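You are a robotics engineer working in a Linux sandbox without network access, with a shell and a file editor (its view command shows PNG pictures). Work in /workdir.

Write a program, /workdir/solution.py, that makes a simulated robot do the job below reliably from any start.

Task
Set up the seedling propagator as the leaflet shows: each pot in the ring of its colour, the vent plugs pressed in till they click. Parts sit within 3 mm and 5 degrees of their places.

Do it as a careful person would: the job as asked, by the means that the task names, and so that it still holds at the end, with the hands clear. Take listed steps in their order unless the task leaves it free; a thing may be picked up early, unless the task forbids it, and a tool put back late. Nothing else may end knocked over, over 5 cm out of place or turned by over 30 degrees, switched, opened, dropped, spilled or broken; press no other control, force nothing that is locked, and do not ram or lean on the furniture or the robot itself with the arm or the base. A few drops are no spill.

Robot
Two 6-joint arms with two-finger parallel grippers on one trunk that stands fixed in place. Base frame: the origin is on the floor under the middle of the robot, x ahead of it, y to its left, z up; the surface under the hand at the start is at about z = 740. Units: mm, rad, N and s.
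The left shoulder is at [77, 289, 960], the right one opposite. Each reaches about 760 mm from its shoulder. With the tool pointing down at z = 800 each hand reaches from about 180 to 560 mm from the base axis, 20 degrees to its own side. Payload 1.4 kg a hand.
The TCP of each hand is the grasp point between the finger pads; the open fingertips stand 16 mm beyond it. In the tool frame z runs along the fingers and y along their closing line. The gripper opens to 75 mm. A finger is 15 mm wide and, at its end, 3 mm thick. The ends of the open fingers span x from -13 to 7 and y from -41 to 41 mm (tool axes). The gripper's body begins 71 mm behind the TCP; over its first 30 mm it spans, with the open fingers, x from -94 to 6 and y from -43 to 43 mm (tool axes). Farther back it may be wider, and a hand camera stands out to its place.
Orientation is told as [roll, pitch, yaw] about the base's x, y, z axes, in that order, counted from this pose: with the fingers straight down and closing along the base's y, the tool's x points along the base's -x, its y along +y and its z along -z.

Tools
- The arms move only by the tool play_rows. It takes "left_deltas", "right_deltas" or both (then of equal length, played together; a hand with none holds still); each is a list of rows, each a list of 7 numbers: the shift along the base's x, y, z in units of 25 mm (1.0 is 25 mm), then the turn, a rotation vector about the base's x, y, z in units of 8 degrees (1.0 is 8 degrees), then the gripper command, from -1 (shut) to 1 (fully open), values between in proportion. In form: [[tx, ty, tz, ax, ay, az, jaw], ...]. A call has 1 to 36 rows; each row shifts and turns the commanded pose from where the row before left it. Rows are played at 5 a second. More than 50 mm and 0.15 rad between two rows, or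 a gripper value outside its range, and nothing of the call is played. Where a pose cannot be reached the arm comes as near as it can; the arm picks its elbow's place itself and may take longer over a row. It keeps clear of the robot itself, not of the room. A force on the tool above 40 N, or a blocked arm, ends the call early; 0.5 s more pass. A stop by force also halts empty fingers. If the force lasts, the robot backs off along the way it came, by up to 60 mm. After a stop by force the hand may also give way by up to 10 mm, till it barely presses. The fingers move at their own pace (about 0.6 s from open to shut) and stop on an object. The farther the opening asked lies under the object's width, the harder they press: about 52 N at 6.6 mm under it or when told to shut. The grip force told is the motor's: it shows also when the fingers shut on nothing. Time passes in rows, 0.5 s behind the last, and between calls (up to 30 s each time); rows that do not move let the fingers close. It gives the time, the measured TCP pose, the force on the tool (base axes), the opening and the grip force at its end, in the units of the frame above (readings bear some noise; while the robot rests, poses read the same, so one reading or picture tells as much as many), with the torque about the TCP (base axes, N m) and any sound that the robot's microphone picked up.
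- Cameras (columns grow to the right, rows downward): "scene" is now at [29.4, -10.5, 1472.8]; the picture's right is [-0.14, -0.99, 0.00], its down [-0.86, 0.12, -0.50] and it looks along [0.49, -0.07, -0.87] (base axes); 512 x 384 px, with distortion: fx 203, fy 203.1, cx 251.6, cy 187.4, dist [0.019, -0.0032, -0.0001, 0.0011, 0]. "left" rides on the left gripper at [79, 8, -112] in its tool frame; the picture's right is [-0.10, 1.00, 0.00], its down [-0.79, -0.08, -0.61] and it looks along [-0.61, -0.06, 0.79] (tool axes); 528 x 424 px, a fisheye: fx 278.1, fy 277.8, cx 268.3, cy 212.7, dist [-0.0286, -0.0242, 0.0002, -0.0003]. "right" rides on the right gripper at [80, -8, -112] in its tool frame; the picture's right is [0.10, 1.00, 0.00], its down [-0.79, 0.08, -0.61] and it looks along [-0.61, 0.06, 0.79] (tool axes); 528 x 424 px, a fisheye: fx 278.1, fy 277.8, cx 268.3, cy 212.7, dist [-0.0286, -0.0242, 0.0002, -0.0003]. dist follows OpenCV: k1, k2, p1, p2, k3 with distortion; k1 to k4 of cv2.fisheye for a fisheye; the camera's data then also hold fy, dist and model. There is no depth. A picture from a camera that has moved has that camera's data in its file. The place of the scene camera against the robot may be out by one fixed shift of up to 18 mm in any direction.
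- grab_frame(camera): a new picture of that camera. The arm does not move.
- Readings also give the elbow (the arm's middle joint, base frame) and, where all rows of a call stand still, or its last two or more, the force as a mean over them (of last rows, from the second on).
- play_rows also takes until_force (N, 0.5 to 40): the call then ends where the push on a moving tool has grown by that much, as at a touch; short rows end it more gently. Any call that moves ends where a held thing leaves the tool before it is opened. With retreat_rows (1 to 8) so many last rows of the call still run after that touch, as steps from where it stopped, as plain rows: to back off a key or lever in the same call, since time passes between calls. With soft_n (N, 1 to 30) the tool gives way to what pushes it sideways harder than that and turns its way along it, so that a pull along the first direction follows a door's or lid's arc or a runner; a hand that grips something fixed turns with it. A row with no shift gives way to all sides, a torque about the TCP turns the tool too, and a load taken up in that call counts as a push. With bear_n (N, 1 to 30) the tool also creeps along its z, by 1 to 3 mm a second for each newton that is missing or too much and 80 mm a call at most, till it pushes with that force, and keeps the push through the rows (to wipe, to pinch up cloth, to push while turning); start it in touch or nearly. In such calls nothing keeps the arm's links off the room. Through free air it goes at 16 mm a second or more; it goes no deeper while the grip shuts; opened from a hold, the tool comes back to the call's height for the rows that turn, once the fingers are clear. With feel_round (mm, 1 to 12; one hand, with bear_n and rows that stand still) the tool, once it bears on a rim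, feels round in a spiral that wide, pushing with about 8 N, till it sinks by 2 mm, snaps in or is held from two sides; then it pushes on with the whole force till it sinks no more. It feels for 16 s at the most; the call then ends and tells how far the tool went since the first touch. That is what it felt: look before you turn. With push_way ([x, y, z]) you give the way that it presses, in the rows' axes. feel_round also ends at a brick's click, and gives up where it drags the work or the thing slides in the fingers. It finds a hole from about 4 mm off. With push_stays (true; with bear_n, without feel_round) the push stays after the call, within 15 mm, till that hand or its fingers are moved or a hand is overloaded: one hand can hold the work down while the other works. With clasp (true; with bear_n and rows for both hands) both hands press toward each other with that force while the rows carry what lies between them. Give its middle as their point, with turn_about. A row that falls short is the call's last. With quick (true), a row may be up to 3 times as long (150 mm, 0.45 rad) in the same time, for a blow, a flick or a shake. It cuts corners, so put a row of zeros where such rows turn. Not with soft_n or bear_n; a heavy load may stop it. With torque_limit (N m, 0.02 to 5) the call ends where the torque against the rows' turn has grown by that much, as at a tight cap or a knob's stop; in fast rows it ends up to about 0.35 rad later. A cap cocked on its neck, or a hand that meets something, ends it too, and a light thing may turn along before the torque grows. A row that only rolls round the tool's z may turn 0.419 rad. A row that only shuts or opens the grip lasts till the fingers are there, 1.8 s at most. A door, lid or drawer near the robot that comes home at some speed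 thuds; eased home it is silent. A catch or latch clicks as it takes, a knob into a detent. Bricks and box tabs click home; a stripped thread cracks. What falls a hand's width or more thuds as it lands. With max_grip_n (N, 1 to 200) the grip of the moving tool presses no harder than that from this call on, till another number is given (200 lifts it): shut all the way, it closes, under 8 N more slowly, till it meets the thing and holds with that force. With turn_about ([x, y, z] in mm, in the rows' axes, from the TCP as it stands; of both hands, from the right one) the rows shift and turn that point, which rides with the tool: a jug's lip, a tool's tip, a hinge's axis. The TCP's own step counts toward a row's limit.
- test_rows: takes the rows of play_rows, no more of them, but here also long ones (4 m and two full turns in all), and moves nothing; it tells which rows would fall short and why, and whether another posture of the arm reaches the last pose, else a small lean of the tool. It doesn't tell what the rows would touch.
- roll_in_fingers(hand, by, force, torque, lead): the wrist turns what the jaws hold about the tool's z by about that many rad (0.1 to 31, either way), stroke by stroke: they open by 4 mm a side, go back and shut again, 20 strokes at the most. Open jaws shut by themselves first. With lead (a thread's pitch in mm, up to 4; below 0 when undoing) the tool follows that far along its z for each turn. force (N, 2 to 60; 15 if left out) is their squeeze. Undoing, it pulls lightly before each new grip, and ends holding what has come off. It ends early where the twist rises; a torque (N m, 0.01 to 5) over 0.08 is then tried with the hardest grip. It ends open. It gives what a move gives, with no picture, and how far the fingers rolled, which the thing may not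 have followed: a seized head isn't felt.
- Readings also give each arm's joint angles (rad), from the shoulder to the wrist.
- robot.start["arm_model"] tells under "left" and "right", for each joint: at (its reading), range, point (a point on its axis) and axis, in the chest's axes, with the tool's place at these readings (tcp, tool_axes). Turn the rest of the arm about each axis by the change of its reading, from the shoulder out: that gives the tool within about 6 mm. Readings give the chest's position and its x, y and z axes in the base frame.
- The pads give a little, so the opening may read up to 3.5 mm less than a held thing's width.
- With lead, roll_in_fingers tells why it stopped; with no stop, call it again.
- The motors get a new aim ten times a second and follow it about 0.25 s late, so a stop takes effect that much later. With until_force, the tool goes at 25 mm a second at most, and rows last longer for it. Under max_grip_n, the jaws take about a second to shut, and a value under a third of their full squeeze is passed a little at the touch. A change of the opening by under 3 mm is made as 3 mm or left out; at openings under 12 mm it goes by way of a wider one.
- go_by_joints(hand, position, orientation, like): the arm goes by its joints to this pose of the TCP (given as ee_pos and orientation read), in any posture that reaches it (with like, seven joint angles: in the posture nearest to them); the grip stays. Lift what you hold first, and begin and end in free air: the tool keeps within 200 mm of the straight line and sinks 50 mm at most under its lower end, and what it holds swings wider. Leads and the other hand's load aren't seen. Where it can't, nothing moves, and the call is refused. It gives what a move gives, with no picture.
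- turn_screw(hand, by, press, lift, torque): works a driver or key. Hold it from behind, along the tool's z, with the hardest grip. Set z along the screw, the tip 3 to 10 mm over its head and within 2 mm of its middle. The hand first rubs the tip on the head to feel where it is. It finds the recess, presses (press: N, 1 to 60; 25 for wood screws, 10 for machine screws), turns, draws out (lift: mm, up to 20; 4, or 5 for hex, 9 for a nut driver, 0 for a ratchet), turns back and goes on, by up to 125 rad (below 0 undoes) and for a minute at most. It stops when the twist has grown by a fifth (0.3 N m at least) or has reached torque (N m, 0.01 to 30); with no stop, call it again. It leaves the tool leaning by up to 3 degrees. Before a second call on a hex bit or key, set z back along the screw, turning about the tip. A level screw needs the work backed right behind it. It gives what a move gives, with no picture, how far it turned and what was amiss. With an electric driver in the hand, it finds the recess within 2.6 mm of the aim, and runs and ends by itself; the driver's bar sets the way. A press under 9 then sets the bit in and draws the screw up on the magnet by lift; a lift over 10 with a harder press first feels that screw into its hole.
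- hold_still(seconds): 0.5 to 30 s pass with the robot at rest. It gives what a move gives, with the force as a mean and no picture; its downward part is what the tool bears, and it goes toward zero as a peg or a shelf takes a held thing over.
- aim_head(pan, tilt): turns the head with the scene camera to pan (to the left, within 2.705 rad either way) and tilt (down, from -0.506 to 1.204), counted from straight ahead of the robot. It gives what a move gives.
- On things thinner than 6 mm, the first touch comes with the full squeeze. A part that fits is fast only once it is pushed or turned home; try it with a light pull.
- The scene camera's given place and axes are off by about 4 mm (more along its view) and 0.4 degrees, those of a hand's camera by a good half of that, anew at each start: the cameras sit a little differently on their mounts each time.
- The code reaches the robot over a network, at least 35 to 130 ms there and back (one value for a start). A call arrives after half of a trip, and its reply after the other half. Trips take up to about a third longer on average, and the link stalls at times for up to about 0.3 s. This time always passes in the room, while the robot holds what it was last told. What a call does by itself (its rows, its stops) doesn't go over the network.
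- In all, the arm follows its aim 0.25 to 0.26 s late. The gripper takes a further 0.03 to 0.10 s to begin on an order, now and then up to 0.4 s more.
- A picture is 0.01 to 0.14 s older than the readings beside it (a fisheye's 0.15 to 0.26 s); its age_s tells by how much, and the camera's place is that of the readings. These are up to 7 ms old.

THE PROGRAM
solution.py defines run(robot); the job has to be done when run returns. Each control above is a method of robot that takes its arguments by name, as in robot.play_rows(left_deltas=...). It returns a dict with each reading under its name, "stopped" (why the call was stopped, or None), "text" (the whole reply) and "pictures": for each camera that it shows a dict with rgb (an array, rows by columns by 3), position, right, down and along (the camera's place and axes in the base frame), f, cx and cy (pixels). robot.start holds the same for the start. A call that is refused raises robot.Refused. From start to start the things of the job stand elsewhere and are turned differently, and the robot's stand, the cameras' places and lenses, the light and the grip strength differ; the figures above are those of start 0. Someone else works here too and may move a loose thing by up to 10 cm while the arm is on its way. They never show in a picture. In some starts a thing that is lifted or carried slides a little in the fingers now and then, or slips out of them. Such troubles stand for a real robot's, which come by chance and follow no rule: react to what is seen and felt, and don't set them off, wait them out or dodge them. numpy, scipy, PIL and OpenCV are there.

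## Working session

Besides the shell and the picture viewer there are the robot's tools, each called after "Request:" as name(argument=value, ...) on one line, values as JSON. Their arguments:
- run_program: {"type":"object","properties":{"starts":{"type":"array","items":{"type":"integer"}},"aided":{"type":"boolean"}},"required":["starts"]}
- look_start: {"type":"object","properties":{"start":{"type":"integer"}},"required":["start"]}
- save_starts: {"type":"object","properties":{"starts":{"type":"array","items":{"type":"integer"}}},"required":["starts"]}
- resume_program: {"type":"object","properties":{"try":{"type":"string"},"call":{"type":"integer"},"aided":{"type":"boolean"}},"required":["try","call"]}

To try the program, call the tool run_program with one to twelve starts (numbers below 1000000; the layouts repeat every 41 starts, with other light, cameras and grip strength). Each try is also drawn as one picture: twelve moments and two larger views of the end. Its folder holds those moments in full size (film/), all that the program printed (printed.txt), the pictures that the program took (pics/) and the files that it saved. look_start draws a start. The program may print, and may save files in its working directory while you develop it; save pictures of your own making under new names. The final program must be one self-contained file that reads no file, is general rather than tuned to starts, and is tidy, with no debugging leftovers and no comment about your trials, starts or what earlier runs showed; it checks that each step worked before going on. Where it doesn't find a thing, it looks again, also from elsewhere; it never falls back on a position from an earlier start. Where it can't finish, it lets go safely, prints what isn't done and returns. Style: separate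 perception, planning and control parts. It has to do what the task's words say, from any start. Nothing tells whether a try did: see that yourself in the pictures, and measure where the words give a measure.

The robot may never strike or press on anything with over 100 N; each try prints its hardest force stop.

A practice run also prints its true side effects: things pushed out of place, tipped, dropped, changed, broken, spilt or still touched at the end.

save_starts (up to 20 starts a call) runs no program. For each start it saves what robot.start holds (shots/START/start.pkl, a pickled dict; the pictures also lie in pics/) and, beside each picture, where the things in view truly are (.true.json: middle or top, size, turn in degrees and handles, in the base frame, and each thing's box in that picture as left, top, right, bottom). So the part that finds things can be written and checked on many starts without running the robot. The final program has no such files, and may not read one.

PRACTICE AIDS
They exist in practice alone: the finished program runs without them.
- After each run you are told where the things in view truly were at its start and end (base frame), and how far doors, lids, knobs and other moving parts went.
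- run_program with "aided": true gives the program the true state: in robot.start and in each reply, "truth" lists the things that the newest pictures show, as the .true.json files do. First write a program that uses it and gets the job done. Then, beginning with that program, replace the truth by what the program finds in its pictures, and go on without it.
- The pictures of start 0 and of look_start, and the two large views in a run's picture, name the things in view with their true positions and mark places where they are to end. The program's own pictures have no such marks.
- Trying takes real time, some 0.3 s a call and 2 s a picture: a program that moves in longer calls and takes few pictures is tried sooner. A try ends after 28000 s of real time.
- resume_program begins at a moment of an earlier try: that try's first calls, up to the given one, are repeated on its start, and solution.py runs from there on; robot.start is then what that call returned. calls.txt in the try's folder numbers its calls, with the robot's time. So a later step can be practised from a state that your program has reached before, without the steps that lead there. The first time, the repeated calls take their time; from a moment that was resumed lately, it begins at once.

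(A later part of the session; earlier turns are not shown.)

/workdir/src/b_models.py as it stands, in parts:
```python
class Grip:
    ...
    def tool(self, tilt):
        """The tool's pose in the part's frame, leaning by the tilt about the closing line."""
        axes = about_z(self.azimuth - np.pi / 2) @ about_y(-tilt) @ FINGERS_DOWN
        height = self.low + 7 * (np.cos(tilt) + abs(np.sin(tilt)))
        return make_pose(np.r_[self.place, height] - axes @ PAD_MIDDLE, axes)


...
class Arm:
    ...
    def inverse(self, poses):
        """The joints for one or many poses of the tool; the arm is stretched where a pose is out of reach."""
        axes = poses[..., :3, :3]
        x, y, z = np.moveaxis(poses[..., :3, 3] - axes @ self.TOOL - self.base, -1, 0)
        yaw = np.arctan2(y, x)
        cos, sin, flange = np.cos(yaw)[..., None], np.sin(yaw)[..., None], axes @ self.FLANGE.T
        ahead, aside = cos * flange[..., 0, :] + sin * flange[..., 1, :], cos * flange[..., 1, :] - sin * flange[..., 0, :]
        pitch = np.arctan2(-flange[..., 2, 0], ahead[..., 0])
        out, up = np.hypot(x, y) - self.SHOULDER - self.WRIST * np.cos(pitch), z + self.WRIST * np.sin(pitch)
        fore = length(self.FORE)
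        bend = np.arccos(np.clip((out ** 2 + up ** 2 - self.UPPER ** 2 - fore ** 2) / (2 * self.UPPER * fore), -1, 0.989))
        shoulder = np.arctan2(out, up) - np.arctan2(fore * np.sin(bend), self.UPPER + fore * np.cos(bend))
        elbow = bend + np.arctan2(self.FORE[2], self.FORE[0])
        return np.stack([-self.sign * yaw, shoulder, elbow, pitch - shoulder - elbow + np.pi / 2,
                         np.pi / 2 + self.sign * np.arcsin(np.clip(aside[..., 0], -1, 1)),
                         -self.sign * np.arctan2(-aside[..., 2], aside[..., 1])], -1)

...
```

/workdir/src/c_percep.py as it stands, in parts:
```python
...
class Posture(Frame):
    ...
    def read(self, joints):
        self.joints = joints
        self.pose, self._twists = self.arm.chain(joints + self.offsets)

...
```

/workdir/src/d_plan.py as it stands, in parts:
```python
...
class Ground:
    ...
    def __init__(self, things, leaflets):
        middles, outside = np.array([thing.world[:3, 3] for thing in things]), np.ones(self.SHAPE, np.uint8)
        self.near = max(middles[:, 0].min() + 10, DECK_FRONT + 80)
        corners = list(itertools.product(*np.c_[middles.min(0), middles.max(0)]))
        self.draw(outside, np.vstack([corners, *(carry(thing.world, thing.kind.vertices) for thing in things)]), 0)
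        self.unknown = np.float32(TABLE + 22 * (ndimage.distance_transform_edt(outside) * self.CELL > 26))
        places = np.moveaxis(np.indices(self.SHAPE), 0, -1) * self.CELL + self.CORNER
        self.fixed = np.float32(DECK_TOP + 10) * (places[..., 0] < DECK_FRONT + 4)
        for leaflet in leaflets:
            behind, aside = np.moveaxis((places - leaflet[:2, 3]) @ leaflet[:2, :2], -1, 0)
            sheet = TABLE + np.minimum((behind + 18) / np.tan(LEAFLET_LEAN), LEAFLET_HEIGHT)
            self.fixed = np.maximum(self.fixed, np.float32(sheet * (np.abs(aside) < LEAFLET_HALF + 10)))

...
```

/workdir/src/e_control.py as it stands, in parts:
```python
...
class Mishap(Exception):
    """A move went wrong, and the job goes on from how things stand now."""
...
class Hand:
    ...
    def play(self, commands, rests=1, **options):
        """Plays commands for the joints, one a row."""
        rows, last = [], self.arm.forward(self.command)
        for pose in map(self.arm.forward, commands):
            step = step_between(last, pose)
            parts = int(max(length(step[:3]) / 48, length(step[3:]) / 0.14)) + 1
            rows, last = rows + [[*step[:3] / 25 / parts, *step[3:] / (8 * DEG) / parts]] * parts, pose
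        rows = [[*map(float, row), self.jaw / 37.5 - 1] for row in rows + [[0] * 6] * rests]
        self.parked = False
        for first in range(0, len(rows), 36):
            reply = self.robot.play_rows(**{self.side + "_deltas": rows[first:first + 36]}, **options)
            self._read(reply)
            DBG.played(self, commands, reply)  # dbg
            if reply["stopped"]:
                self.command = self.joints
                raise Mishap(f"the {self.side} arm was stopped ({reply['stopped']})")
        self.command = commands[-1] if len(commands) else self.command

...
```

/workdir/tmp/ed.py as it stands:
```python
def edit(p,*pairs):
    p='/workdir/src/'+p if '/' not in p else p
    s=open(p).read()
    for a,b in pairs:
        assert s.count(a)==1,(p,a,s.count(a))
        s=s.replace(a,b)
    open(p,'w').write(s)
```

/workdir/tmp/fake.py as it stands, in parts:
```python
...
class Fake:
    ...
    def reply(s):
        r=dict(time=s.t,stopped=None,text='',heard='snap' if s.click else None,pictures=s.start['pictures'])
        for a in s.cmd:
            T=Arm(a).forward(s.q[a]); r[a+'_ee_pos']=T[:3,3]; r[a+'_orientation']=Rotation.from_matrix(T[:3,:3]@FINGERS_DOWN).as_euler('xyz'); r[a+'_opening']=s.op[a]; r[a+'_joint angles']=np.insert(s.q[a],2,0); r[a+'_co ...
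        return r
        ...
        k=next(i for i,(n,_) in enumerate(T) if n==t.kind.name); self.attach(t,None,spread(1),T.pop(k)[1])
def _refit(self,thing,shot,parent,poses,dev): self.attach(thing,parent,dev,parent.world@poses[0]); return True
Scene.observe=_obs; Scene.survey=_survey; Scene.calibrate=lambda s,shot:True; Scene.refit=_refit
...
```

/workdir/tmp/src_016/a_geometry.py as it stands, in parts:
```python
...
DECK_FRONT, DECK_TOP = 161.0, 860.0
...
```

View /workdir/start0/pics/000_scene.png

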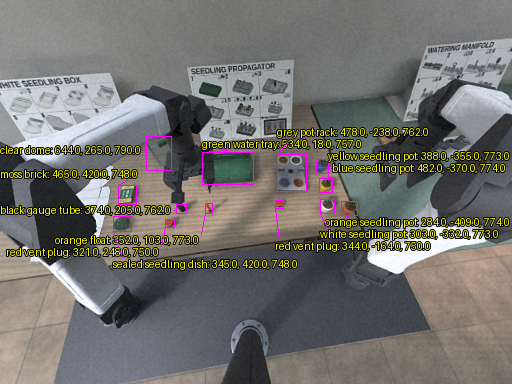

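```bash
cd /workdir && export OMP_NUM_THREADS=1 OPENBLAS_NUM_THREADS=1 && python - <<'E'
exec(open('tmp/ed.py').read())
edit('b_models.py',
('''        """The joints for one or many poses of the tool; the arm is stretched where a pose is out of reach."""''',
 '''        """The joints for one or many poses of the tool. Where a pose is out of reach, the elbow is past its limit."""'''),
('''        bend = np.arccos(np.clip((out ** 2 + up ** 2 - self.UPPER ** 2 - fore ** 2) / (2 * self.UPPER * fore), -1, 0.989))
''','''        stretch = (out ** 2 + up ** 2 - self.UPPER ** 2 - fore ** 2) / (2 * self.UPPER * fore)
        bend, excess = np.arccos(np.clip(stretch, -1, 0.989)), np.maximum(stretch - 0.989, 0)
'''),
('''shoulder, elbow, pitch - shoulder''','''shoulder, elbow - 10 * excess, pitch - shoulder'''))
edit('d_plan.py',('np.float32(DECK_TOP + 10) * (places[..., 0] < DECK_FRONT + 4)','np.float32(DECK_TOP + 14) * (places[..., 0] < DECK_FRONT + 12)'))
edit('e_control.py',('''            if reply["stopped"]:
                self.command = self.joints
                raise Mishap(f"the {self.side} arm was stopped ({reply['stopped']})")''',
'''            if reply["stopped"] or "out of reach" in reply["text"]:
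                self.command = self.joints
                raise Mishap(f"the {self.side} arm was stopped ({reply['stopped'] or 'out of reach'})")'''))
E
python tmp/sum.py 017; grep -n "TEXT" runs/017_start10/dbg.txt | cut -c1-200 | head -20
```

```text
017_start1 
    44 rack r7/20(0.6) ..... d5.2 .. d2.17 r0.78 ok 
   147 tube r22/10(0.2) .. d1.85 r1.17 ok 
   193 float r12/10(0.0) .... d0.48 r0.65 ok 
   250 yellow pot r42/35(3.2) RF108/0.68/t1 .. d4.59 r5.04 
   297 yellow pot r42/15(0.3) RF56/0.83/t6 .. d2.78 RF37/0.69/t0 r1.38 S:yellow ok 
   345 white pot r42/10(0.2) . d1.25 r1.7 ok 
   387 blue pot r42/20(0.4) . d2.52 r1.59 ok 
   428 orange pot r42/40(5.1) T:'stopped in row 4 (right hand): the held thing left the tool; the commanded p [the right arm was stopped (stopped in row 4 (right hand): th] S:orange SURVEY SURVEY END 562.5
017_start10 
    44 rack r7/10(0.0) ....... d1.53 r1.72 ok 
   126 tube l22/20(0.3) .... d1.86 r3.48 ok 
   197 float r12/15(0.1) .... d1.56 r1.02 ok 
   271 yellow pot l42/10(0.2) . d1.84 r2.55 ok 
   322 orange pot r42/10(0.0) . d2.84 r2.62 S:orange ok 
   380 white pot l42/20(0.5) .... d1.79 r1.66 ok 
   458 blue pot r42/-10(2.0) . d1.49 r1.94 S:blue ok S:rack 
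   540 dome l13/25(0.7) ...... d1.1 r1.88 ok 
   634 plug r28/35(3.6) T:"right hand out of reach, approached as far as the arm can: row 8 (row 8: the T:"right hand out of reach, approached as far as the arm can: row 1 (row 1: the T:"right hand out of reach, approached as far as the arm can: row 2 (row 2: the T:"right hand out of reach, approached as far as the arm can: row 1 (row 1: the T:"right hand out of reach, approached as far as the arm can: row 1 (row 1: the T:"right hand out of reach, approached as far as the arm can: row 1 (row 1: the T:"right hand out of reach, approached as far as the arm can: row 1 (row 1: the T:"right hand out of reach, approached as far as the arm can: row 1 (row 1: the T:"right hand out of reach, approached as far as the arm can: row 1 (row 1: the T:"right hand out of reach, approached as far as the arm can: row 1 (row 1: the T:"right hand out of reach, approached as far as the arm can: row 1 (row 1: the T:"right hand out of reach, approached as far as the arm can: row 1 (row 1: the T:"right hand out of reach, approached as far as the arm can: row 1 (row 1: the [the fingers missed the plug] S:plug 
   685 plug r28/-25(4.5) [the plug cannot be put down as it is held] r2.26 
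   733 plug r28/15(0.3) .. RF101/0.70/t3 d3.29 P9 r0.92 ok 
   787 plug l28/20(0.7) ... d0.6 P12 r1.15 ok S:dome END 876.0
017_start15 
    42 tray l10/25(19.9)> r1.25 
   105 rack l7/10(2.7) [the left hand did not get there] 
   114 rack l7/25(4.3) [the left hand did not get there] 
   120 rack l7/10(5.3) [the left hand did not get there] 
   125 rack l7/30(6.5) [the left hand did not get there] 
   131 rack l26/25(6.7) [the left hand did not get there] 
   140 rack l7/-5(7.1) [the left hand did not get there] 
   148 rack l7/30(7.7) [the left hand did not get there] 
   155 rack l26/25(8.7) [the left hand did not get there] END 173.1
017_start17 
    43 rack r7/15(2.6) [the right hand did not get there] r2.1 
   122 rack r7/35(2.6) ..... d5.81 .. d5.53 ... d6.65 .... d5.85 .... d1.83 r3.54 
   304 rack l7/30(1.5) ... d4.19 ... d1.7 r0.16 ok 
   397 tube l22/35(4.3) .... d1.57 r2.46 ok 
   466 float l12/35(3.3) .... d2.05 r2.29 ok 
   542 orange pot r42/40(4.6) RF117/0.80/t1 ... d1.63 r3.71 ok 
   602 yellow pot l42/25(3.1) [the left hand did not get there] 
   619 yellow pot l42/25(3.2) [the left hand did not get there] 
   625 yellow pot l42/25(3.2) [the left hand did not get there] 
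   633 yellow pot l42/25(3.3) [the left hand did not get there] 
   642 yellow pot l42/25(3.3) [the left hand did not get there] 
   655 yellow pot r42/10(4.1)> r0.74 
   695 yellow pot l42/25(0.8) [the yellow pot is not where it was] S:yellow reloc 
   724 white pot l42/10(4.8) [the left hand did not get there] 
   739 blue pot r42/30(1.5) ... d1.47 r1.57 ok 
   795 white pot l42/10(4.9) [the left hand did not get there] 
   811 yellow pot l42/30(2.0) . d1.94 r2.61 S:yellow ok 
   861 white pot l42/10(5.0) [the left hand did not get there] 
   867 white pot l42/10(5.0) [the left hand did not get there] 
   878 white pot l42/5(5.3) [the left hand did not get there] 
   883 white pot l42/5(5.3) [the left hand did not get there] 
   891 white pot l42/10(5.4) [the left hand did not get there] 
   898 white pot r42/10(5.8)> r2.04 END 950.9
017_start21 
    44 rack r7/10(0.2) .... d5.13 . d6.22 .... d4.21 .. d1.46 r1.76 ok 
   193 tube l22/10(0.2) .. d0.68 r0.66 ok 
   249 float l12/10(0.0) .... d0.67 r1.25 ok 
   327 blue pot r42/-10(1.3) . d1.34 r1.79 ok 
   375 white pot r42/10(0.0) . d1.54 r1.76 ok 
   418 yellow pot r42/35(3.2) RF111/0.74/t2 . d3.02 r3.83 ok 
   463 orange pot r42/10(0.1) . d4.02 r3.7 S:orange ok S:rack 
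   535 dome l47/20(0.4) .. d1.34 r1.04 ok 
   593 plug r28/15(0.1) . d1.04 P12 r1.12 ok 
   651 plug l28/15(0.1) . d1.71 P12 r1.26 ok S:dome END 709.8
017_start26 
    42 rack r7/15(2.5) [the right hand did not get there] 
    74 rack r7/25(3.9) [the right hand did not get there] 
    78 rack r7/5(4.9) [the right hand did not get there] 
    83 rack l7/15(5.1) [the left hand did not get there] 
    98 rack r26/10(5.9) [the right hand did not get there] 
   114 rack l7/15(6.0) [the left hand did not get there] 
   130 rack r7/25(6.2) [the right hand did not get there] 
   145 rack l7/-5(7.0) [the left hand did not get there] END 170.2
017_start4 
    43 rack r7/15(0.1) .. d4.86 .. d4.93 . d5.34 ... d1.57 r1.13 ok 
   148 tube r22/-15(4.1) .... d2.07 r1.83 S:tube ok 
   205 float r12/10(0.0) . d41.6 ... d42.2 . d42.6 . d2.77 r3.31 ok 
   287 yellow pot r42/10(0.0) . d2.26 r2.05 ok 
   328 blue pot r42/10(0.0) ... d2.05 r2.44 ok 
   379 white pot r42/10(0.0) . d2.08 r2.28 ok 
   421 orange pot r42/10(0.2) . d2.83 r2.42 S:orange RF23/0.69/t1 ok S:rack 
   484 dome l47/15(0.2) .... d1.76 r1.58 ok 
   553 plug r28/10(0.0) . d1.25 P6 r0.68 ok 
   599 plug l28/10(0.0) . d0.33 P9 r0.98 ok S:dome END 667.1
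017_start5 
    41 tray r10/20(23.3)> r2.27 
   109 rack r7/15(2.9) [the right hand did not get there] 
   116 rack r7/15(3.0) [the right hand did not get there] 
   127 rack r7/30(4.7) [the right hand did not get there] 
   139 rack r7/15(5.0) [the right hand did not get there] 
   152 rack l7/15(5.2) [the left hand did not get there] 
   170 rack l7/15(5.3) [the left hand did not get there] 
   183 rack r7/15(5.4) [the right hand did not get there] 
   198 rack l7/5(6.1) [the left hand did not get there] END 224.0
269: 653.0 TEXT ["right hand out of reach, approached as far as the arm can: row 8 (row 8: the arm would meet the robot's body; short by 4.0 mm and 0.0 rad)"]
271: 655.2 TEXT ["right hand out of reach, approached as far as the arm can: row 1 (row 1: the arm would meet the robot's body; short by 7.0 mm and 0.017 rad)"]
272: 656.2 TEXT ["right hand out of reach, approached as far as the arm can: row 2 (row 2: the arm would meet the robot's body; short by 6.0 mm and 0.0 rad)"]
273: 657.0 TEXT ["right hand out of reach, approached as far as the arm can: row 1 (row 1: the arm would meet the robot's body; short by 6.0 mm and 0.017 rad)"]
274: 657.8 TEXT ["right hand out of reach, approached as far as the arm can: row 1 (row 1: the arm would meet the robot's body; short by 31.0 mm and 0.017 rad)"]
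275: 658.5 TEXT ["right hand out of reach, approached as far as the arm can: row 1 (row 1: the arm would meet the robot's body; short by 31.0 mm and 0.017 rad)"]
276: 659.3 TEXT ["right hand out of reach, approached as far as the arm can: row 1 (row 1: the arm would meet the robot's body; short by 30.0 mm and 0.017 rad)"]
278: 660.3 TEXT ["right hand out of reach, approached as far as the arm can: row 1 (row 1: the arm would meet the robot's body; short by 31.0 mm and 0.017 rad)"]
279: 661.0 TEXT ["right hand out of reach, approached as far as the arm can: row 1 (row 1: the arm would meet the robot's body; short by 31.0 mm and 0.017 rad)"]
280: 661.8 TEXT ["right hand out of reach, approached as far as the arm can: row 1 (row 1: the arm would meet the robot's body; short by 29.0 mm and 0.017 rad)"]
281: 662.6 TEXT ["right hand out of reach, approached as far as the arm can: row 1 (row 1: the arm would meet the robot's body; short by 30.0 mm and 0.017 rad)"]
282: 663.4 TEXT ["right hand out of reach, approached as far as the arm can: row 1 (row 1: the arm would meet the robot's body; short by 30.0 mm and 0.017 rad)"]
283: 664.1 TEXT ["right hand out of reach, approached as far as the arm can: row 1 (row 1: the arm would meet the robot's body; short by 31.0 mm and 0.017 rad)"]
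329: 782.2 TEXT ['heard: snap']
354: 852.0 TEXT ['heard: snap']
```

```bash
cd /workdir && export OMP_NUM_THREADS=1 OPENBLAS_NUM_THREADS=1 && sed -i 's/def _refit(self,thing,shot,parent,poses,dev)/def _refit(self,thing,shot,parent,poses,dev,**k)/' tmp/fake.py && (python tmp/fake.py $(seq 0 2 29) > tmp/f0.txt 2>&1 & python tmp/fake.py $(seq 1 2 29) > tmp/f1.txt 2>&1; wait); cat tmp/f0.txt tmp/f1.txt | sort -n | cut -c1-330
```

```text
0 sim 471 calls 236 pics 115 cpu 15 tr:r10/15(8.3)> ra:r7/15(0.2) tu:l22/10(0.2) fl:r12/10(0.0) or:r42/10(0.0) wh:r42/10(0.0) ye:r42/10(0.1) bl:r42/10(0.0) do:l47/35(2.8) pl:r28/15(0.3) pl:l28/10(0.0)
1 sim 419 calls 230 pics 115 cpu 8 ra:r7/20(0.3) tu:r22/10(0.2) fl:r12/10(0.0) ye:r42/35(2.7) or:r42/35(2.9) wh:r42/10(0.2) bl:r42/15(0.1) do:l47/40(9.0)> do:r47/35(3.1) pl:r28/15(0.1) pl:r28/15(0.1)
2 sim 402 calls 215 pics 107 cpu 14 ra:r7/20(0.5) tu:r22/10(0.3) fl:r12/10(0.0) wh:r42/10(0.0) or:r42/10(0.0) ye:r42/15(0.3) bl:r42/10(0.0) do:r13/35(2.7) pl:r28/10(0.0) pl:r28/20(0.3)
3 sim 457 calls 221 pics 107 cpu 11 ra:r7/15(0.2) tu:l22/10(0.2) fl:r12/20(1.1) or:r42/-15(2.1) wh:l42/15(0.1) ye:r42/10(0.0) bl:r42/10(0.0) do:l47/10(0.0) pl:l28/10(0.1) pl:l28/10(0.0)
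4 sim 415 calls 215 pics 107 cpu 14 ra:r7/15(0.1) tu:r22/-15(4.3) fl:r12/10(0.2) ye:r42/10(0.0) bl:r42/10(0.0) wh:r42/10(0.0) or:r42/10(0.1) do:l47/20(0.3) pl:l28/10(0.0) pl:r28/10(0.0)
5 sim 595 calls 321 pics 163 cpu 20 tr:r10/20(28.6)> bl:r42/10(3.2)> ye:r42/10(3.5)> ra:r26/45(6.8)> ra:r7/15(0.4) tu:r22/25(0.7) fl:r12/25(0.7) bl:r42/15(0.1) or:r42/25(1.0) ye:r42/20(0.3) wh:r42/30(1.8) pl:l28/20(3.4)> do:l13/55(10.8)> do:r13/30(1.5) pl:r28/30(1.5) pl:l28/20(4.1)> pl:r28/25(0.7)
6 sim 432 calls 228 pics 115 cpu 11 ra:r26/25(4.1) tu:r22/10(0.2) fl:r12/15(0.1) bl:r42/15(0.1) ye:r42/10(0.0) wh:r42/10(0.0) or:r42/25(0.7) do:l13/25(5.5)> do:r13/30(1.7) pl:r28/15(0.1) pl:r28/25(0.7)
7 sim 422 calls 219 pics 107 cpu 12 ra:r7/10(0.3) tu:r22/15(0.6) fl:r12/15(0.2) or:r42/25(1.0) ye:r42/10(0.0) wh:r42/10(0.0) bl:r42/25(0.9) do:l47/25(0.9) pl:r28/30(1.4) pl:r28/15(0.1)
8 sim 481 calls 260 pics 131 cpu 9 tr:r10/10(14.5)> ra:r7/25(0.7) tu:r22/15(0.3) fl:r12/15(0.1) or:r42/10(0.0) wh:r42/10(0.0) ye:r42/15(0.1) bl:r42/15(0.3) do:l13/45(16.5)> do:r13/50(9.0)> do:r13/15(0.2) pl:r28/25(1.0) pl:r28/35(2.7)
9 sim 399 calls 212 pics 107 cpu 13 ra:r7/25(0.7) tu:r22/10(0.2) fl:r12/15(0.1) bl:r42/10(0.0) ye:r42/10(0.0) wh:r42/20(0.3) or:r42/15(0.1) do:l47/25(0.9) pl:l28/30(2.0) pl:l28/15(0.2)
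10 sim 448 calls 223 pics 107 cpu 10 ra:r7/15(0.1) tu:l22/20(0.3) fl:r12/15(0.1) bl:r42/-15(2.1) ye:l42/10(0.0) wh:l42/20(0.3) or:r42/10(0.2) do:l13/25(0.9) pl:r28/-20(4.1) pl:l28/20(1.3)
11 sim 430 calls 221 pics 107 cpu 9 ra:r7/15(0.1) tu:l22/0(1.7) fl:r12/10(0.0) bl:r42/-5(0.6) ye:r42/-10(1.2) wh:r42/10(0.0) or:r42/15(0.1) do:l13/15(0.1) pl:r28/-10(2.3) pl:l28/-10(1.4)
12 sim 390 calls 211 pics 107 cpu 13 ra:r7/15(0.1) tu:r22/20(0.3) fl:r12/10(0.0) or:r42/10(0.0) wh:r42/10(0.2) ye:r42/40(4.6) bl:r42/10(0.0) do:r13/25(1.3) pl:r28/15(0.3) pl:r28/10(0.0)
13 sim 478 calls 251 pics 123 cpu 14 ra:r7/35(2.8) tu:r22/25(0.9) fl:r12/10(0.0) or:r42/10(0.0) ye:r42/10(0.0) bl:r42/10(0.1) wh:r42/50(7.9)> wh:r42/15(0.2) do:l47/35(11.5)> do:l13/45(7.2) pl:r28/30(1.4) pl:l28/40(4.4)
14 sim 478 calls 267 pics 126 cpu 9 tr:r10/15(16.2)> ra:r7/40(4.3) tu:r22/15(0.3) fl:r12/10(0.0) wh:r42/10(0.0) or:r42/10(0.0) ye:r42/15(0.1) bl:r42/15(0.1) do:l47/20(4.0)> do:r13/20(0.3) pl:r28/30(1.5) pl:r28/15(0.1)
15 sim 464 calls 233 pics 115 cpu 9 tr:l10/25(18.2)> ra:r26/40(7.6) tu:l22/20(0.4) fl:l12/20(0.3) or:r42/35(2.7) ye:l42/10(0.0) wh:l42/25(0.7) bl:r42/25(0.7) do:l13/25(1.1) pl:l28/20(0.6) pl:l28/35(3.7)
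16 sim 408 calls 215 pics 107 cpu 9 ra:r7/15(0.9) tu:r22/10(0.2) fl:r12/10(0.0) or:r42/10(0.0) wh:r42/10(0.0) ye:r42/25(0.7) bl:r42/5(0.1) do:l13/40(5.0) pl:r28/15(0.1) pl:r28/15(0.1)
17 sim 478 calls 241 pics 115 cpu 12 ra:r7/35(2.7) tu:l22/35(3.1) fl:l12/35(2.7) wh:l42/45(6.9) or:r42/35(2.7) ye:r42/10(3.9)> ye:l42/25(0.7) bl:r42/25(0.7) do:l13/40(4.8) pl:l28/35(2.7) pl:r28/35(2.6)
18 sim 416 calls 218 pics 107 cpu 9 ra:r7/15(0.5) tu:r22/20(0.3) fl:r12/10(0.0) ye:r42/25(0.7) bl:r42/10(0.0) wh:r42/10(0.0) or:r42/10(0.0) do:l47/40(4.4) pl:r28/10(0.0) pl:r28/10(0.0)
19 sim 432 calls 219 pics 107 cpu 10 ra:r7/15(0.2) tu:l22/25(0.9) fl:r12/10(0.0) or:r42/10(0.0) wh:r42/10(0.0) ye:r42/15(0.1) bl:r42/10(0.0) do:l13/20(0.5) pl:l28/15(0.1) pl:l28/30(1.5)
20 sim 417 calls 228 pics 115 cpu 8 ra:r7/10(0.2) tu:r22/10(0.2) fl:r12/10(0.0) wh:r42/10(0.0) or:r42/10(0.0) ye:r42/15(0.1) bl:r42/15(0.1) do:l13/10(3.8)> do:r13/20(0.6) pl:r28/15(0.1) pl:r28/15(0.1)
21 sim 448 calls 223 pics 107 cpu 11 ra:r7/15(0.1) tu:l22/10(0.2) fl:l12/10(0.0) bl:r42/-10(1.4) ye:r42/35(2.7) wh:l42/15(0.1) or:r42/5(0.2) do:l13/15(0.3) pl:r28/15(0.1) pl:l28/10(0.0) LIMIT [ 0.8  1.1  0.3  1.5  1.6 -0.1]
22 sim 464 calls 249 pics 123 cpu 14 ra:r7/35(3.7) tu:r22/15(0.3) fl:r12/10(0.0) ye:r42/35(2.7) bl:r42/10(0.0) wh:r42/10(0.0) or:r42/10(0.0) do:l47/25(4.0)> do:r47/20(0.4) pl:l28/25(1.0) pl:r28/50(8.2)> pl:r28/15(0.1)
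23 sim 440 calls 221 pics 107 cpu 11 ra:r7/-10(2.7) tu:r22/20(0.3) fl:l12/10(0.0) ye:r42/40(5.0) bl:r42/10(0.0) wh:r42/10(0.0) or:r42/10(0.0) do:l47/20(0.6) pl:l28/10(0.0) pl:r28/15(0.1)
24 sim 427 calls 221 pics 107 cpu 12 ra:r7/10(0.2) tu:l22/10(0.2) fl:r12/10(0.0) wh:r42/10(0.0) or:r42/10(0.0) ye:r42/25(0.7) bl:r42/10(0.0) do:l47/10(0.1) pl:r28/10(0.0) pl:l28/10(0.0)
25 sim 407 calls 217 pics 107 cpu 11 ra:r7/25(0.9) tu:r22/15(0.3) fl:r12/10(0.0) bl:r42/10(0.0) ye:r42/10(0.0) wh:r42/10(0.0) or:r42/10(0.1) do:l13/20(0.6) pl:l28/15(0.1) pl:l28/35(2.7)
26 sim 474 calls 263 pics 131 cpu 15 wh:r42/10(3.1)> ra:r16/45(19.7)> ra:r7/20(0.3) tu:r22/25(1.0) fl:r12/15(0.1) ye:r42/40(4.2) bl:r42/10(0.0) wh:r42/20(0.3) or:r42/20(0.3) do:l13/45(8.1)> do:r13/30(1.7) pl:r28/20(0.3) pl:r28/20(0.3) LIMIT [-0.3  1.3  0.3  0.8  2.   0.5] LIMIT [-0.3  1.3  0.3  0.8  2.   0.5]
27 sim 429 calls 231 pics 115 cpu 11 ra:r26/25(3.7)> ra:r7/10(0.2) tu:r22/15(0.3) fl:r12/10(0.0) or:r42/35(3.1) ye:r42/10(0.0) wh:r42/10(0.0) bl:r42/10(0.1) do:l47/30(1.8) pl:r28/5(0.1) pl:l28/15(0.1)
28 sim 430 calls 217 pics 107 cpu 14 ra:r7/15(0.3) tu:r22/-45(4.4) fl:r12/-50(3.7) bl:r42/-15(2.7) wh:r42/10(0.1) ye:r42/10(0.0) or:r42/0(0.4) do:r13/30(1.7) pl:r28/10(0.3) pl:r28/10(0.0)
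29 sim 404 calls 215 pics 107 cpu 11 ra:r7/10(0.0) tu:r22/10(0.0) fl:r12/10(0.0) or:r42/-25(4.0) wh:r42/10(0.0) ye:r42/10(0.0) bl:r42/10(0.0) do:r47/35(2.7) pl:r28/10(0.0) pl:r28/15(0.1)
```

```bash
cd /workdir && awk '$1>=250 && $1<=470' runs/017_start1/dbg.txt | grep -v "lower" | cut -c1-200
```

```text
 250.3   #49 m3 float 28/0.96 e[ 0.7 -2.7  0. ]t0.5/0 tube 22/0.84 e[ 1.6 -2.3 -0.4]t0.1/0
 250.3 released [-0.3  0.3 -0.4][-0.1  0.3 -0. ] fault 0.65
 250.3 DONE float
 250.3 MOVE yellow pot right w 42 tilt 35 cost 3.16 from [ 656. -156.  740.] to [ 558. -248.  744.] cpu 47
 255.8   #50 m2 yellow pot 91/0.83 e[ 2.4 -2.8  1. ]t0.0/0 rack 55/1.00 e[ 1.8 -3.2 -0.3]y0.0t0.1/0
 258.3   #51 m1 yellow pot 117/0.72 e[ 2.5 -2.7  1. ]t0.0/0 rack 119/0.99 e[ 1.5 -3.2 -0.3]y-0.0t0.1/0
 260.3   #52 m1 yellow pot 127/0.68 e[ 2.6 -2.6  1. ]t0.0/0 rack 163/1.00 e[ 1.4 -3.  -0.3]y-0.0t0.1/0
 266.7 grasp miss [-0.9  1.2 -0.4][0.1 0.3 0.1]
 268.7 closed 40.8 42
 268.7   #53 m6 yellow pot 110/0.69 e[ 2.7 -2.3  0.8]t0.7/0 rack 166/1.00 e[ 1.3 -3.  -0.3]y-0.1t0.1/0
 270.6   #54 m1 yellow pot 108/0.69 e[ 2.9 -2.8  0.2]t1.0/1 rack 177/1.00 e[ 1.2 -2.9 -0.3]y-0.0t0.1/0
 270.6    refit 107/0.58/t2 108/0.68/t1 True
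 276.5   #55 m1 yellow pot 108/0.66 e[ 4.9 -2.6 -1.5]t0.5/1 rack 433/0.99 e[ 1.6 -3.8 -0.3]y-0.0t0.1/0
 276.5    refit 107/0.70/t1 105/0.73/t1 False
 279.9   #56 m2 yellow pot 82/0.70 e[ 6.4 -2.1 -1.1]t0.7/2 rack 447/0.98 e[ 1.6 -3.7 -0.3]y-0.0t0.1/0
 279.9 align [-1.1 -0.6 -2.2][ 0.1  0.6 -0. ]
 281.5   #57 m1 yellow pot 79/0.68 e[ 6.2 -2.7 -1.8]t0.7/2 rack 410/0.97 e[ 1.7 -3.6 -0.3]y-0.0t0.1/0
 281.5 align [1.1 0.1 1.5][ 0.   0.6 -0. ]
 283.2 entered [-1.  -0.3  0.4][-0.2  1.6 -0. ] [ 0.6 -0.6  0.3]
 292.8   #58 m9 yellow pot 57/0.62 e[ 7.8 -2.2 -2.1]t0.5/2 rack 359/0.84 e[ 3.2 -3.5 -0.3]y0.8t0.1/0
 292.8    refit 57/0.63/t1 65/0.61/t2 False
 292.8 down [-4.1  0.6  1.9][ 0.   0.4 -0. ] fault 4.59 [0.3 0.6 0.3]
 297.4   #59 m3 yellow pot 47/0.66 e[ 6.  -2.1 -3. ]t0.1/0 rack 403/0.94 e[ 3.1 -3.8 -0.3]y0.6t0.1/0
 297.4    refit 47/0.66/t0 48/0.72/t2 False
 297.4 released [-3.4  0.   3.7][0. 0. 0.] fault 5.04
 297.4 MOVE yellow pot right w 42 tilt 15 cost 0.32 from [ 560. -249.  740.] to [ 557. -249.  744.] cpu 53
 303.0   #60 m2 yellow pot 26/0.58 e[ 4.5 -1.9 -2.7]t0.2/0 rack 398/0.96 e[ 2.5 -3.4 -0.3]y0.4t0.1/0
 305.8   #61 m1 yellow pot 35/0.56 e[ 4.4 -1.8 -2.7]t0.3/0 rack 433/0.95 e[ 2.3 -3.4 -0.3]y0.4t0.1/0
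 307.8   #62 m1 yellow pot 40/0.50 e[ 4.1 -1.8 -2.6]t0.7/0 rack 413/0.94 e[ 2.1 -3.3 -0.3]y0.4t0.1/0
 309.4 grasp miss [-0.1  0.5  1.8][-0.1 -0.2  0.1]
 311.4 closed 40.5 42
 311.4   #63 m2 yellow pot 20/0.69 e[ 3.5 -1.7 -3.2]t0.9/0 rack 411/0.93 e[ 2.1 -3.2 -0.3]y0.3t0.1/0
 313.3   #64 m1 yellow pot 51/0.78 e[ 3.  -1.6 -2.8]t1.5/0 rack 437/0.99 e[ 2.  -3.3 -0.3]y0.3t0.1/0
 313.3    refit 52/0.73/t2 56/0.83/t6 True
 317.5   #65 m1 yellow pot 85/0.80 e[ 2.6 -3.1 -2.2]t0.4/2 rack 417/1.00 e[ 1.5 -3.7 -0.3]y0.1t0.1/0
 317.5    refit 85/0.79/t0 90/0.77/t2 False
 323.2   #66 m4 yellow pot 67/0.80 e[ 2.3 -3.  -2.7]t0.7/3 rack 427/1.00 e[ 1.5 -3.6 -0.3]y0.1t0.1/0
 323.2 align [-1.1 -1.   0.5][-0.   0.7 -0. ]
 324.8   #67 m1 yellow pot 66/0.81 e[ 2.9 -3.2 -2.8]t0.4/3 rack 421/1.00 e[ 1.5 -3.6 -0.3]y0.1t0.1/0
 324.8 align [ 0.5 -0.8  0.6][ 0.   0.3 -0. ]
 326.4 entered [ 0.7 -0.7  2.6][ 0.   0.6 -0. ] [ 0.8  0.6 -0.1]
 334.9   #68 m8 yellow pot 24/0.58 e[ 3.1 -2.8 -2.3]t1.0/3 rack 416/0.94 e[ 1.5 -2.3 -0.3]y0.1t0.1/0
 334.9    refit 25/0.61/t2 30/0.66/t4 False
 334.9 down [-1.   0.9  2.1][-0.2  0.9 -0. ] fault 2.78 [3.6 0.1 1. ]
 339.6   #69 m3 yellow pot 33/0.40 e[ 1.6 -3.2 -1.8]t1.0/0 rack 413/0.95 e[ 1.7 -2.4 -0.3]y0.1t0.1/0
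 339.6    refit 34/0.57/t1 37/0.69/t0 True
 339.6 released [-0.5  0.8 -0.5][-0.4 -0.1 -0. ] fault 1.38
 339.6 SEARCH yellow pot
 344.7   #70 m2 yellow pot 25/0.80 e[ 1.4 -3.4  1.3]t0.4/0
 344.7 DONE yellow pot
 344.7 MOVE white pot right w 42 tilt 10 cost 0.2 from [ 374. -231.  740.] to [ 501. -248.  744.] cpu 60
 349.1   #71 m1 white pot 122/0.92 e[ 0.9 -3.6  1. ]t0.0/0 rack 150/0.90 e[ 2.1 -2.6 -0.3]y0.2t0.1/0
 351.8   #72 m1 white pot 151/0.90 e[ 0.8 -3.4  1. ]t0.0/0 rack 120/0.79 e[ 2.4 -2.4 -0.3]y0.2t0.1/0
 356.1   #73 m3 white pot 167/0.83 e[ 0.7 -3.4  1. ]t0.0/0 rack 66/0.71 e[ 2.5 -2.3 -0.3]y0.2t0.1/0
 356.1 grasp miss [-0.3  0.3 -0.3][ 0.1 -0.3  0.2]
 358.5 closed 40.5 42
 358.5   #74 m1 white pot 132/0.80 e[ 0.5 -2.7  1.6]t0.1/0 rack 25/0.81 e[ 2.7 -2.2 -0.3]y0.2t0.1/0
 360.4   #75 m1 white pot 132/0.83 e[-0.  -2.9  1.1]t0.6/0 rack 61/0.80 e[ 2.8 -2.2 -0.3]y0.3t0.1/0
 365.8   #76 m1 white pot 85/0.94 e[ 1.7 -2.5  0.6]t0.2/0 rack 274/0.99 e[ 2.2 -2.7 -0.3]y0.1t0.1/0
 371.1   #77 m4 white pot 54/0.88 e[ 1.8 -2.9  0.2]t0.4/0 rack 272/0.99 e[ 2.3 -2.7 -0.3]y0.1t0.1/0
 371.1 align [-0.7  0.7  0.5][ 0.1  0.3 -0. ]
 372.9 entered [-1.6 -1.   0.4][-0.1  0.7 -0. ] [ 1.5  0.  -0.9]
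 382.4   #78 m9 white pot 25/0.87 e[ 1.9 -2.9  0.7]t0.8/0 rack 273/0.99 e[ 2.2 -2.7 -0.3]y0.0t0.1/0
 382.4 down [-1.1  0.6 -0. ][-0.2  0.6 -0. ] fault 1.25 [1.6 0.3 2.9]
 386.8   #79 m3 white pot 31/1.00 e[ 1.7 -3.   1.3]t1.3/0 rack 284/0.98 e[ 2.2 -2.8 -0.3]y0.0t0.1/0
 386.8 released [-1.2  0.8 -0.6][ 0.1  1.2 -0. ] fault 1.7
 386.8 DONE white pot
 386.8 MOVE blue pot right w 42 tilt 20 cost 0.37 from [ 492. -409.  740.] to [ 557. -137.  744.] cpu 65
 393.1   #80 m2 blue pot 86/0.64 e[ 1.8 -4.2 -0. ]t0.0/0 rack 114/0.91 e[ 2.2 -2.8 -0.3]y0.1t0.1/0
 395.8   #81 m1 blue pot 107/0.79 e[ 1.7 -4.5 -0. ]t0.0/0 rack 85/0.87 e[ 2.1 -2.8 -0.3]y0.1t0.1/0
 397.7   #82 m1 blue pot 118/0.78 e[ 1.7 -4.6 -0. ]t0.0/0 rack 84/0.86 e[ 2.1 -2.8 -0.4]y0.1t0.1/0
 397.7 grasp miss [-0.   0.1  0.9][-0.2 -0.3 -0.2]
 400.0 closed 40.8 42
 400.0   #83 m1 blue pot 99/0.66 e[ 2.2 -4.2 -0.3]t0.4/0 rack 80/0.86 e[ 2.1 -2.8 -0.4]y0.1t0.1/0
 402.2   #84 m1 blue pot 99/0.71 e[ 2.3 -3.9 -0.7]t0.3/0 rack 85/0.86 e[ 2.1 -2.9 -0.3]y0.2t0.1/0
 402.2    refit 98/0.67/t0 99/0.71/t0 False
 409.1   #85 m1 blue pot 84/0.79 e[ 1.8 -3.2 -1.3]t0.6/0 rack 298/0.95 e[ 1.5 -3.3 -0.4]y0.1t0.1/0
 409.1    refit 83/0.82/t3 83/0.82/t3 False
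 413.7   #86 m3 blue pot 70/0.79 e[ 1.9 -3.2 -0.5]t0.1/0 rack 306/0.95 e[ 1.3 -3.  -0.3]y0.1t0.1/0
 413.7 align [ 0.3  0.8 -0.9][ 0.  -0.2  0. ]
 415.6 entered [0.1 1.3 2.8][ 0.   0.3 -0. ] [2.3 0.  0.4]
 423.9   #87 m8 blue pot 30/0.52 e[ 1.7 -2.6 -1.8]t0.6/1 rack 319/0.88 e[ 1.1 -2.9 -0.3]y0.1t0.1/0
 423.9    refit 30/0.46/t1 26/0.48/t6 False
 423.9 down [-1.6 -0.4  1.4][ 0.5 -0.2  0. ] fault 2.52 [0.  0.6 1.9]
 428.4   #88 m3 blue pot 39/0.90 e[ 1.2 -3.7  0. ]t0.3/0 rack 298/0.87 e[ 1.1 -2.9 -0.3]y0.2t0.1/0
 428.4 released [-1.4 -0.4 -0.3][ 0.2 -0.1  0. ] fault 1.59
 428.4 DONE blue pot
 428.4 MOVE orange pot right w 42 tilt 40 cost 5.09 from [ 683. -244.  740.] to [ 502. -137.  744.] cpu 71
 434.2   #89 m2 orange pot 90/0.80 e[-0.  -3.5 -0. ]t0.0/0 rack 27/1.00 e[ 0.8 -2.7 -0.3]y0.2t0.1/0
 439.7   #90 m3 orange pot 121/0.67 e[ 0.  -3.3 -0. ]t0.0/0 rack 41/0.85 e[ 0.7 -2.8 -0.3]y0.1t0.1/0
 442.8   #91 m2 orange pot 129/0.71 e[ 0.  -3.3 -0. ]t0.0/0 rack 40/0.88 e[ 0.7 -3.  -0.3]y0.1t0.1/0
 442.8 grasp miss [-0.1  0.5 -0.6][0.  0.4 0.1]
 445.2 closed 40.8 42
 445.2   #92 m1 orange pot 116/0.66 e[ 0.6 -3.1 -0.2]t0.8/0 rack 40/0.88 e[ 0.8 -3.  -0.3]y0.1t0.1/0
 447.6 STOPPED stopped in row 4 (right hand): the held thing left the tool; the commanded pose is now the measured one [-0.4 -0.3  0.1] 24.8
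 447.6 TEXT ['stopped in row 4 (right hand): the held thing left the tool; the commanded pose is now the measured one']
 447.6 MISHAP the right arm was stopped (stopped in row 4 (right hand): the held thing left the tool; the commanded pose is now the measured one)
 449.0 SEARCH orange pot
 455.5   #93 m4 orange pot 44/0.23 e[29.9 21.8 13. ]t0.0/81
 460.2   #94 m1 orange pot 72/0.18 e[29.9 21.8 13. ]t0.0/81
 465.6   #95 m1 orange pot 45/0.25 e[29.9 21.8 13. ]t0.0/81
```

```bash
cd /workdir && export OMP_NUM_THREADS=1 OPENBLAS_NUM_THREADS=1 && cat tmp/show.py && cat tmp/dev.py && python tmp/show.py 017_start1 4 3 "52:yellow pot:70" "57:yellow pot:70" "58:yellow pot:70" "52:!yellow pot:70" "57:!yellow pot:70" "58:!yellow pot:70"
```

```text
# usage: show.py rundir scale cols n[:name[:half]] ...   overlays of fitted models on the n-th shot (name prefixed by ! = no dots)
exec(open('/workdir/tmp/dev.py').read())
KINDS={k.name:k for k in [make_tray(),make_rack(),make_dome(),*map(make_pot,RINGS),make_float(),make_plug(),make_tube()]}
def load(d):
    L=pickle.load(open(d+'/log.pkl','rb')); files=[f for f in sorted(glob.glob(d+'/pics/*.png'),key=lambda f:int(os.path.basename(f).split('_')[0])) if 'scene' not in f and not os.path.basename(f).startswith('000')]
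    S={e[2]:dict(side=e[1],joints=e[3],opening=e[4],pic=e[5],truth=e[6],t=e[7]) for e in L if e[0]=='shot'}
    for n,f in zip(sorted(S),files): S[n]['file']=f
    for e in L:
        if e[0]=='fit': S[e[2]].update(cam=e[3],tool=e[4],things=e[5])
    return S
def view_of(s):
    p=dict(s['pic']); p['rgb']=cv2.imread(s['file'])[...,::-1]; return View(p,s.get('cam',cam_of(p)))
if __name__=='__main__':
    d=sys.argv[1]; S=load(d if '/' in d else 'runs/'+d); sc=float(sys.argv[2]); ims=[]
    for a in sys.argv[4:]:
        a=a.split(':'); s=S[int(a[0])]; v=view_of(s); uv=[]; box=None; plain=len(a)>1 and a[1].startswith('!')
        for name,T,c,m,f,_ in s.get('things',[]):
            P=KINDS[name].edges(carry(inverse(T),s['cam'][:3,3]),0.02)[0]; px=v.pixels(carry(inverse(s['cam'])@T,P))
            if c and not plain: uv.append((px,(0,0,255) if m>0.42 else (255,0,255)))
            if len(a)>1 and name.startswith(a[1].strip('!')) and c:
                ctr=v.pixels(carry(inverse(s['cam'])@T,KINDS[name].hull.centre)); h=float(a[2]) if len(a)>2 else 150
                if box is None or c>cbest: box=(ctr[0]-h,ctr[1]-h*0.8,ctr[0]+h,ctr[1]+h*0.8); cbest=c
        k=sc*150/(float(a[2]) if len(a)>2 else 150) if box else sc
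        im=dots(v.rgb,uv,k,box); cv2.putText(im,a[0],(4,16),0,0.55,(0,255,255),2); ims.append(im)
    mont(ims,int(sys.argv[3]))
import os,glob,pickle,json,sys,time
for _f in sorted(glob.glob(os.environ.get('SRC','/workdir/src')+'/[a-z]_*.py')): exec(compile(open(_f).read(),_f,'exec'))
sys.path.insert(0,'/workdir/tmp'); from mont import mont
np.set_printoptions(precision=2,suppress=True,linewidth=170)
LAY=pickle.load(open('/workdir/tmp/layouts.pkl','rb'))
NAMES={'green water tray':'tray','grey pot rack':'rack','clear dome':'dome','black gauge tube':'tube','orange float':'float','red vent plug':'plug',**{c+' seedling pot':c+' pot' for c in RINGS}}
def truth(s): return [(NAMES[t['name']],make_pose([*t['centre'][:2],740],about_z(t['yaw']*DEG))) for t in LAY[s%41] if t['name'] in NAMES]
def cam_of(p): return make_pose(p['position'],turn(turn_vector(np.array([p['right'],p['down'],p['along']],float).T)))
def tool_of(r,s): return make_pose(r[s+'_ee_pos'],Rotation.from_euler('xyz',r[s+'_orientation']).as_matrix()@FINGERS_DOWN)
def dots(rgb,uvs,scale=2,box=None):
    im=cv2.resize(rgb.astype(np.uint8)[...,::-1],None,fx=scale,fy=scale,interpolation=cv2.INTER_CUBIC)
    for uv,col in uvs:
        for u in uv:
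            if np.all(np.abs(u)<2000): cv2.circle(im,tuple(np.round(((u+0.5)*scale-0.5)*16).astype(int)),10,col,-1,cv2.LINE_AA,4)
    if box is not None: im=im[max(0,int(box[1]*scale)):int(box[3]*scale),max(0,int(box[0]*scale)):int(box[2]*scale)]
    return im
```

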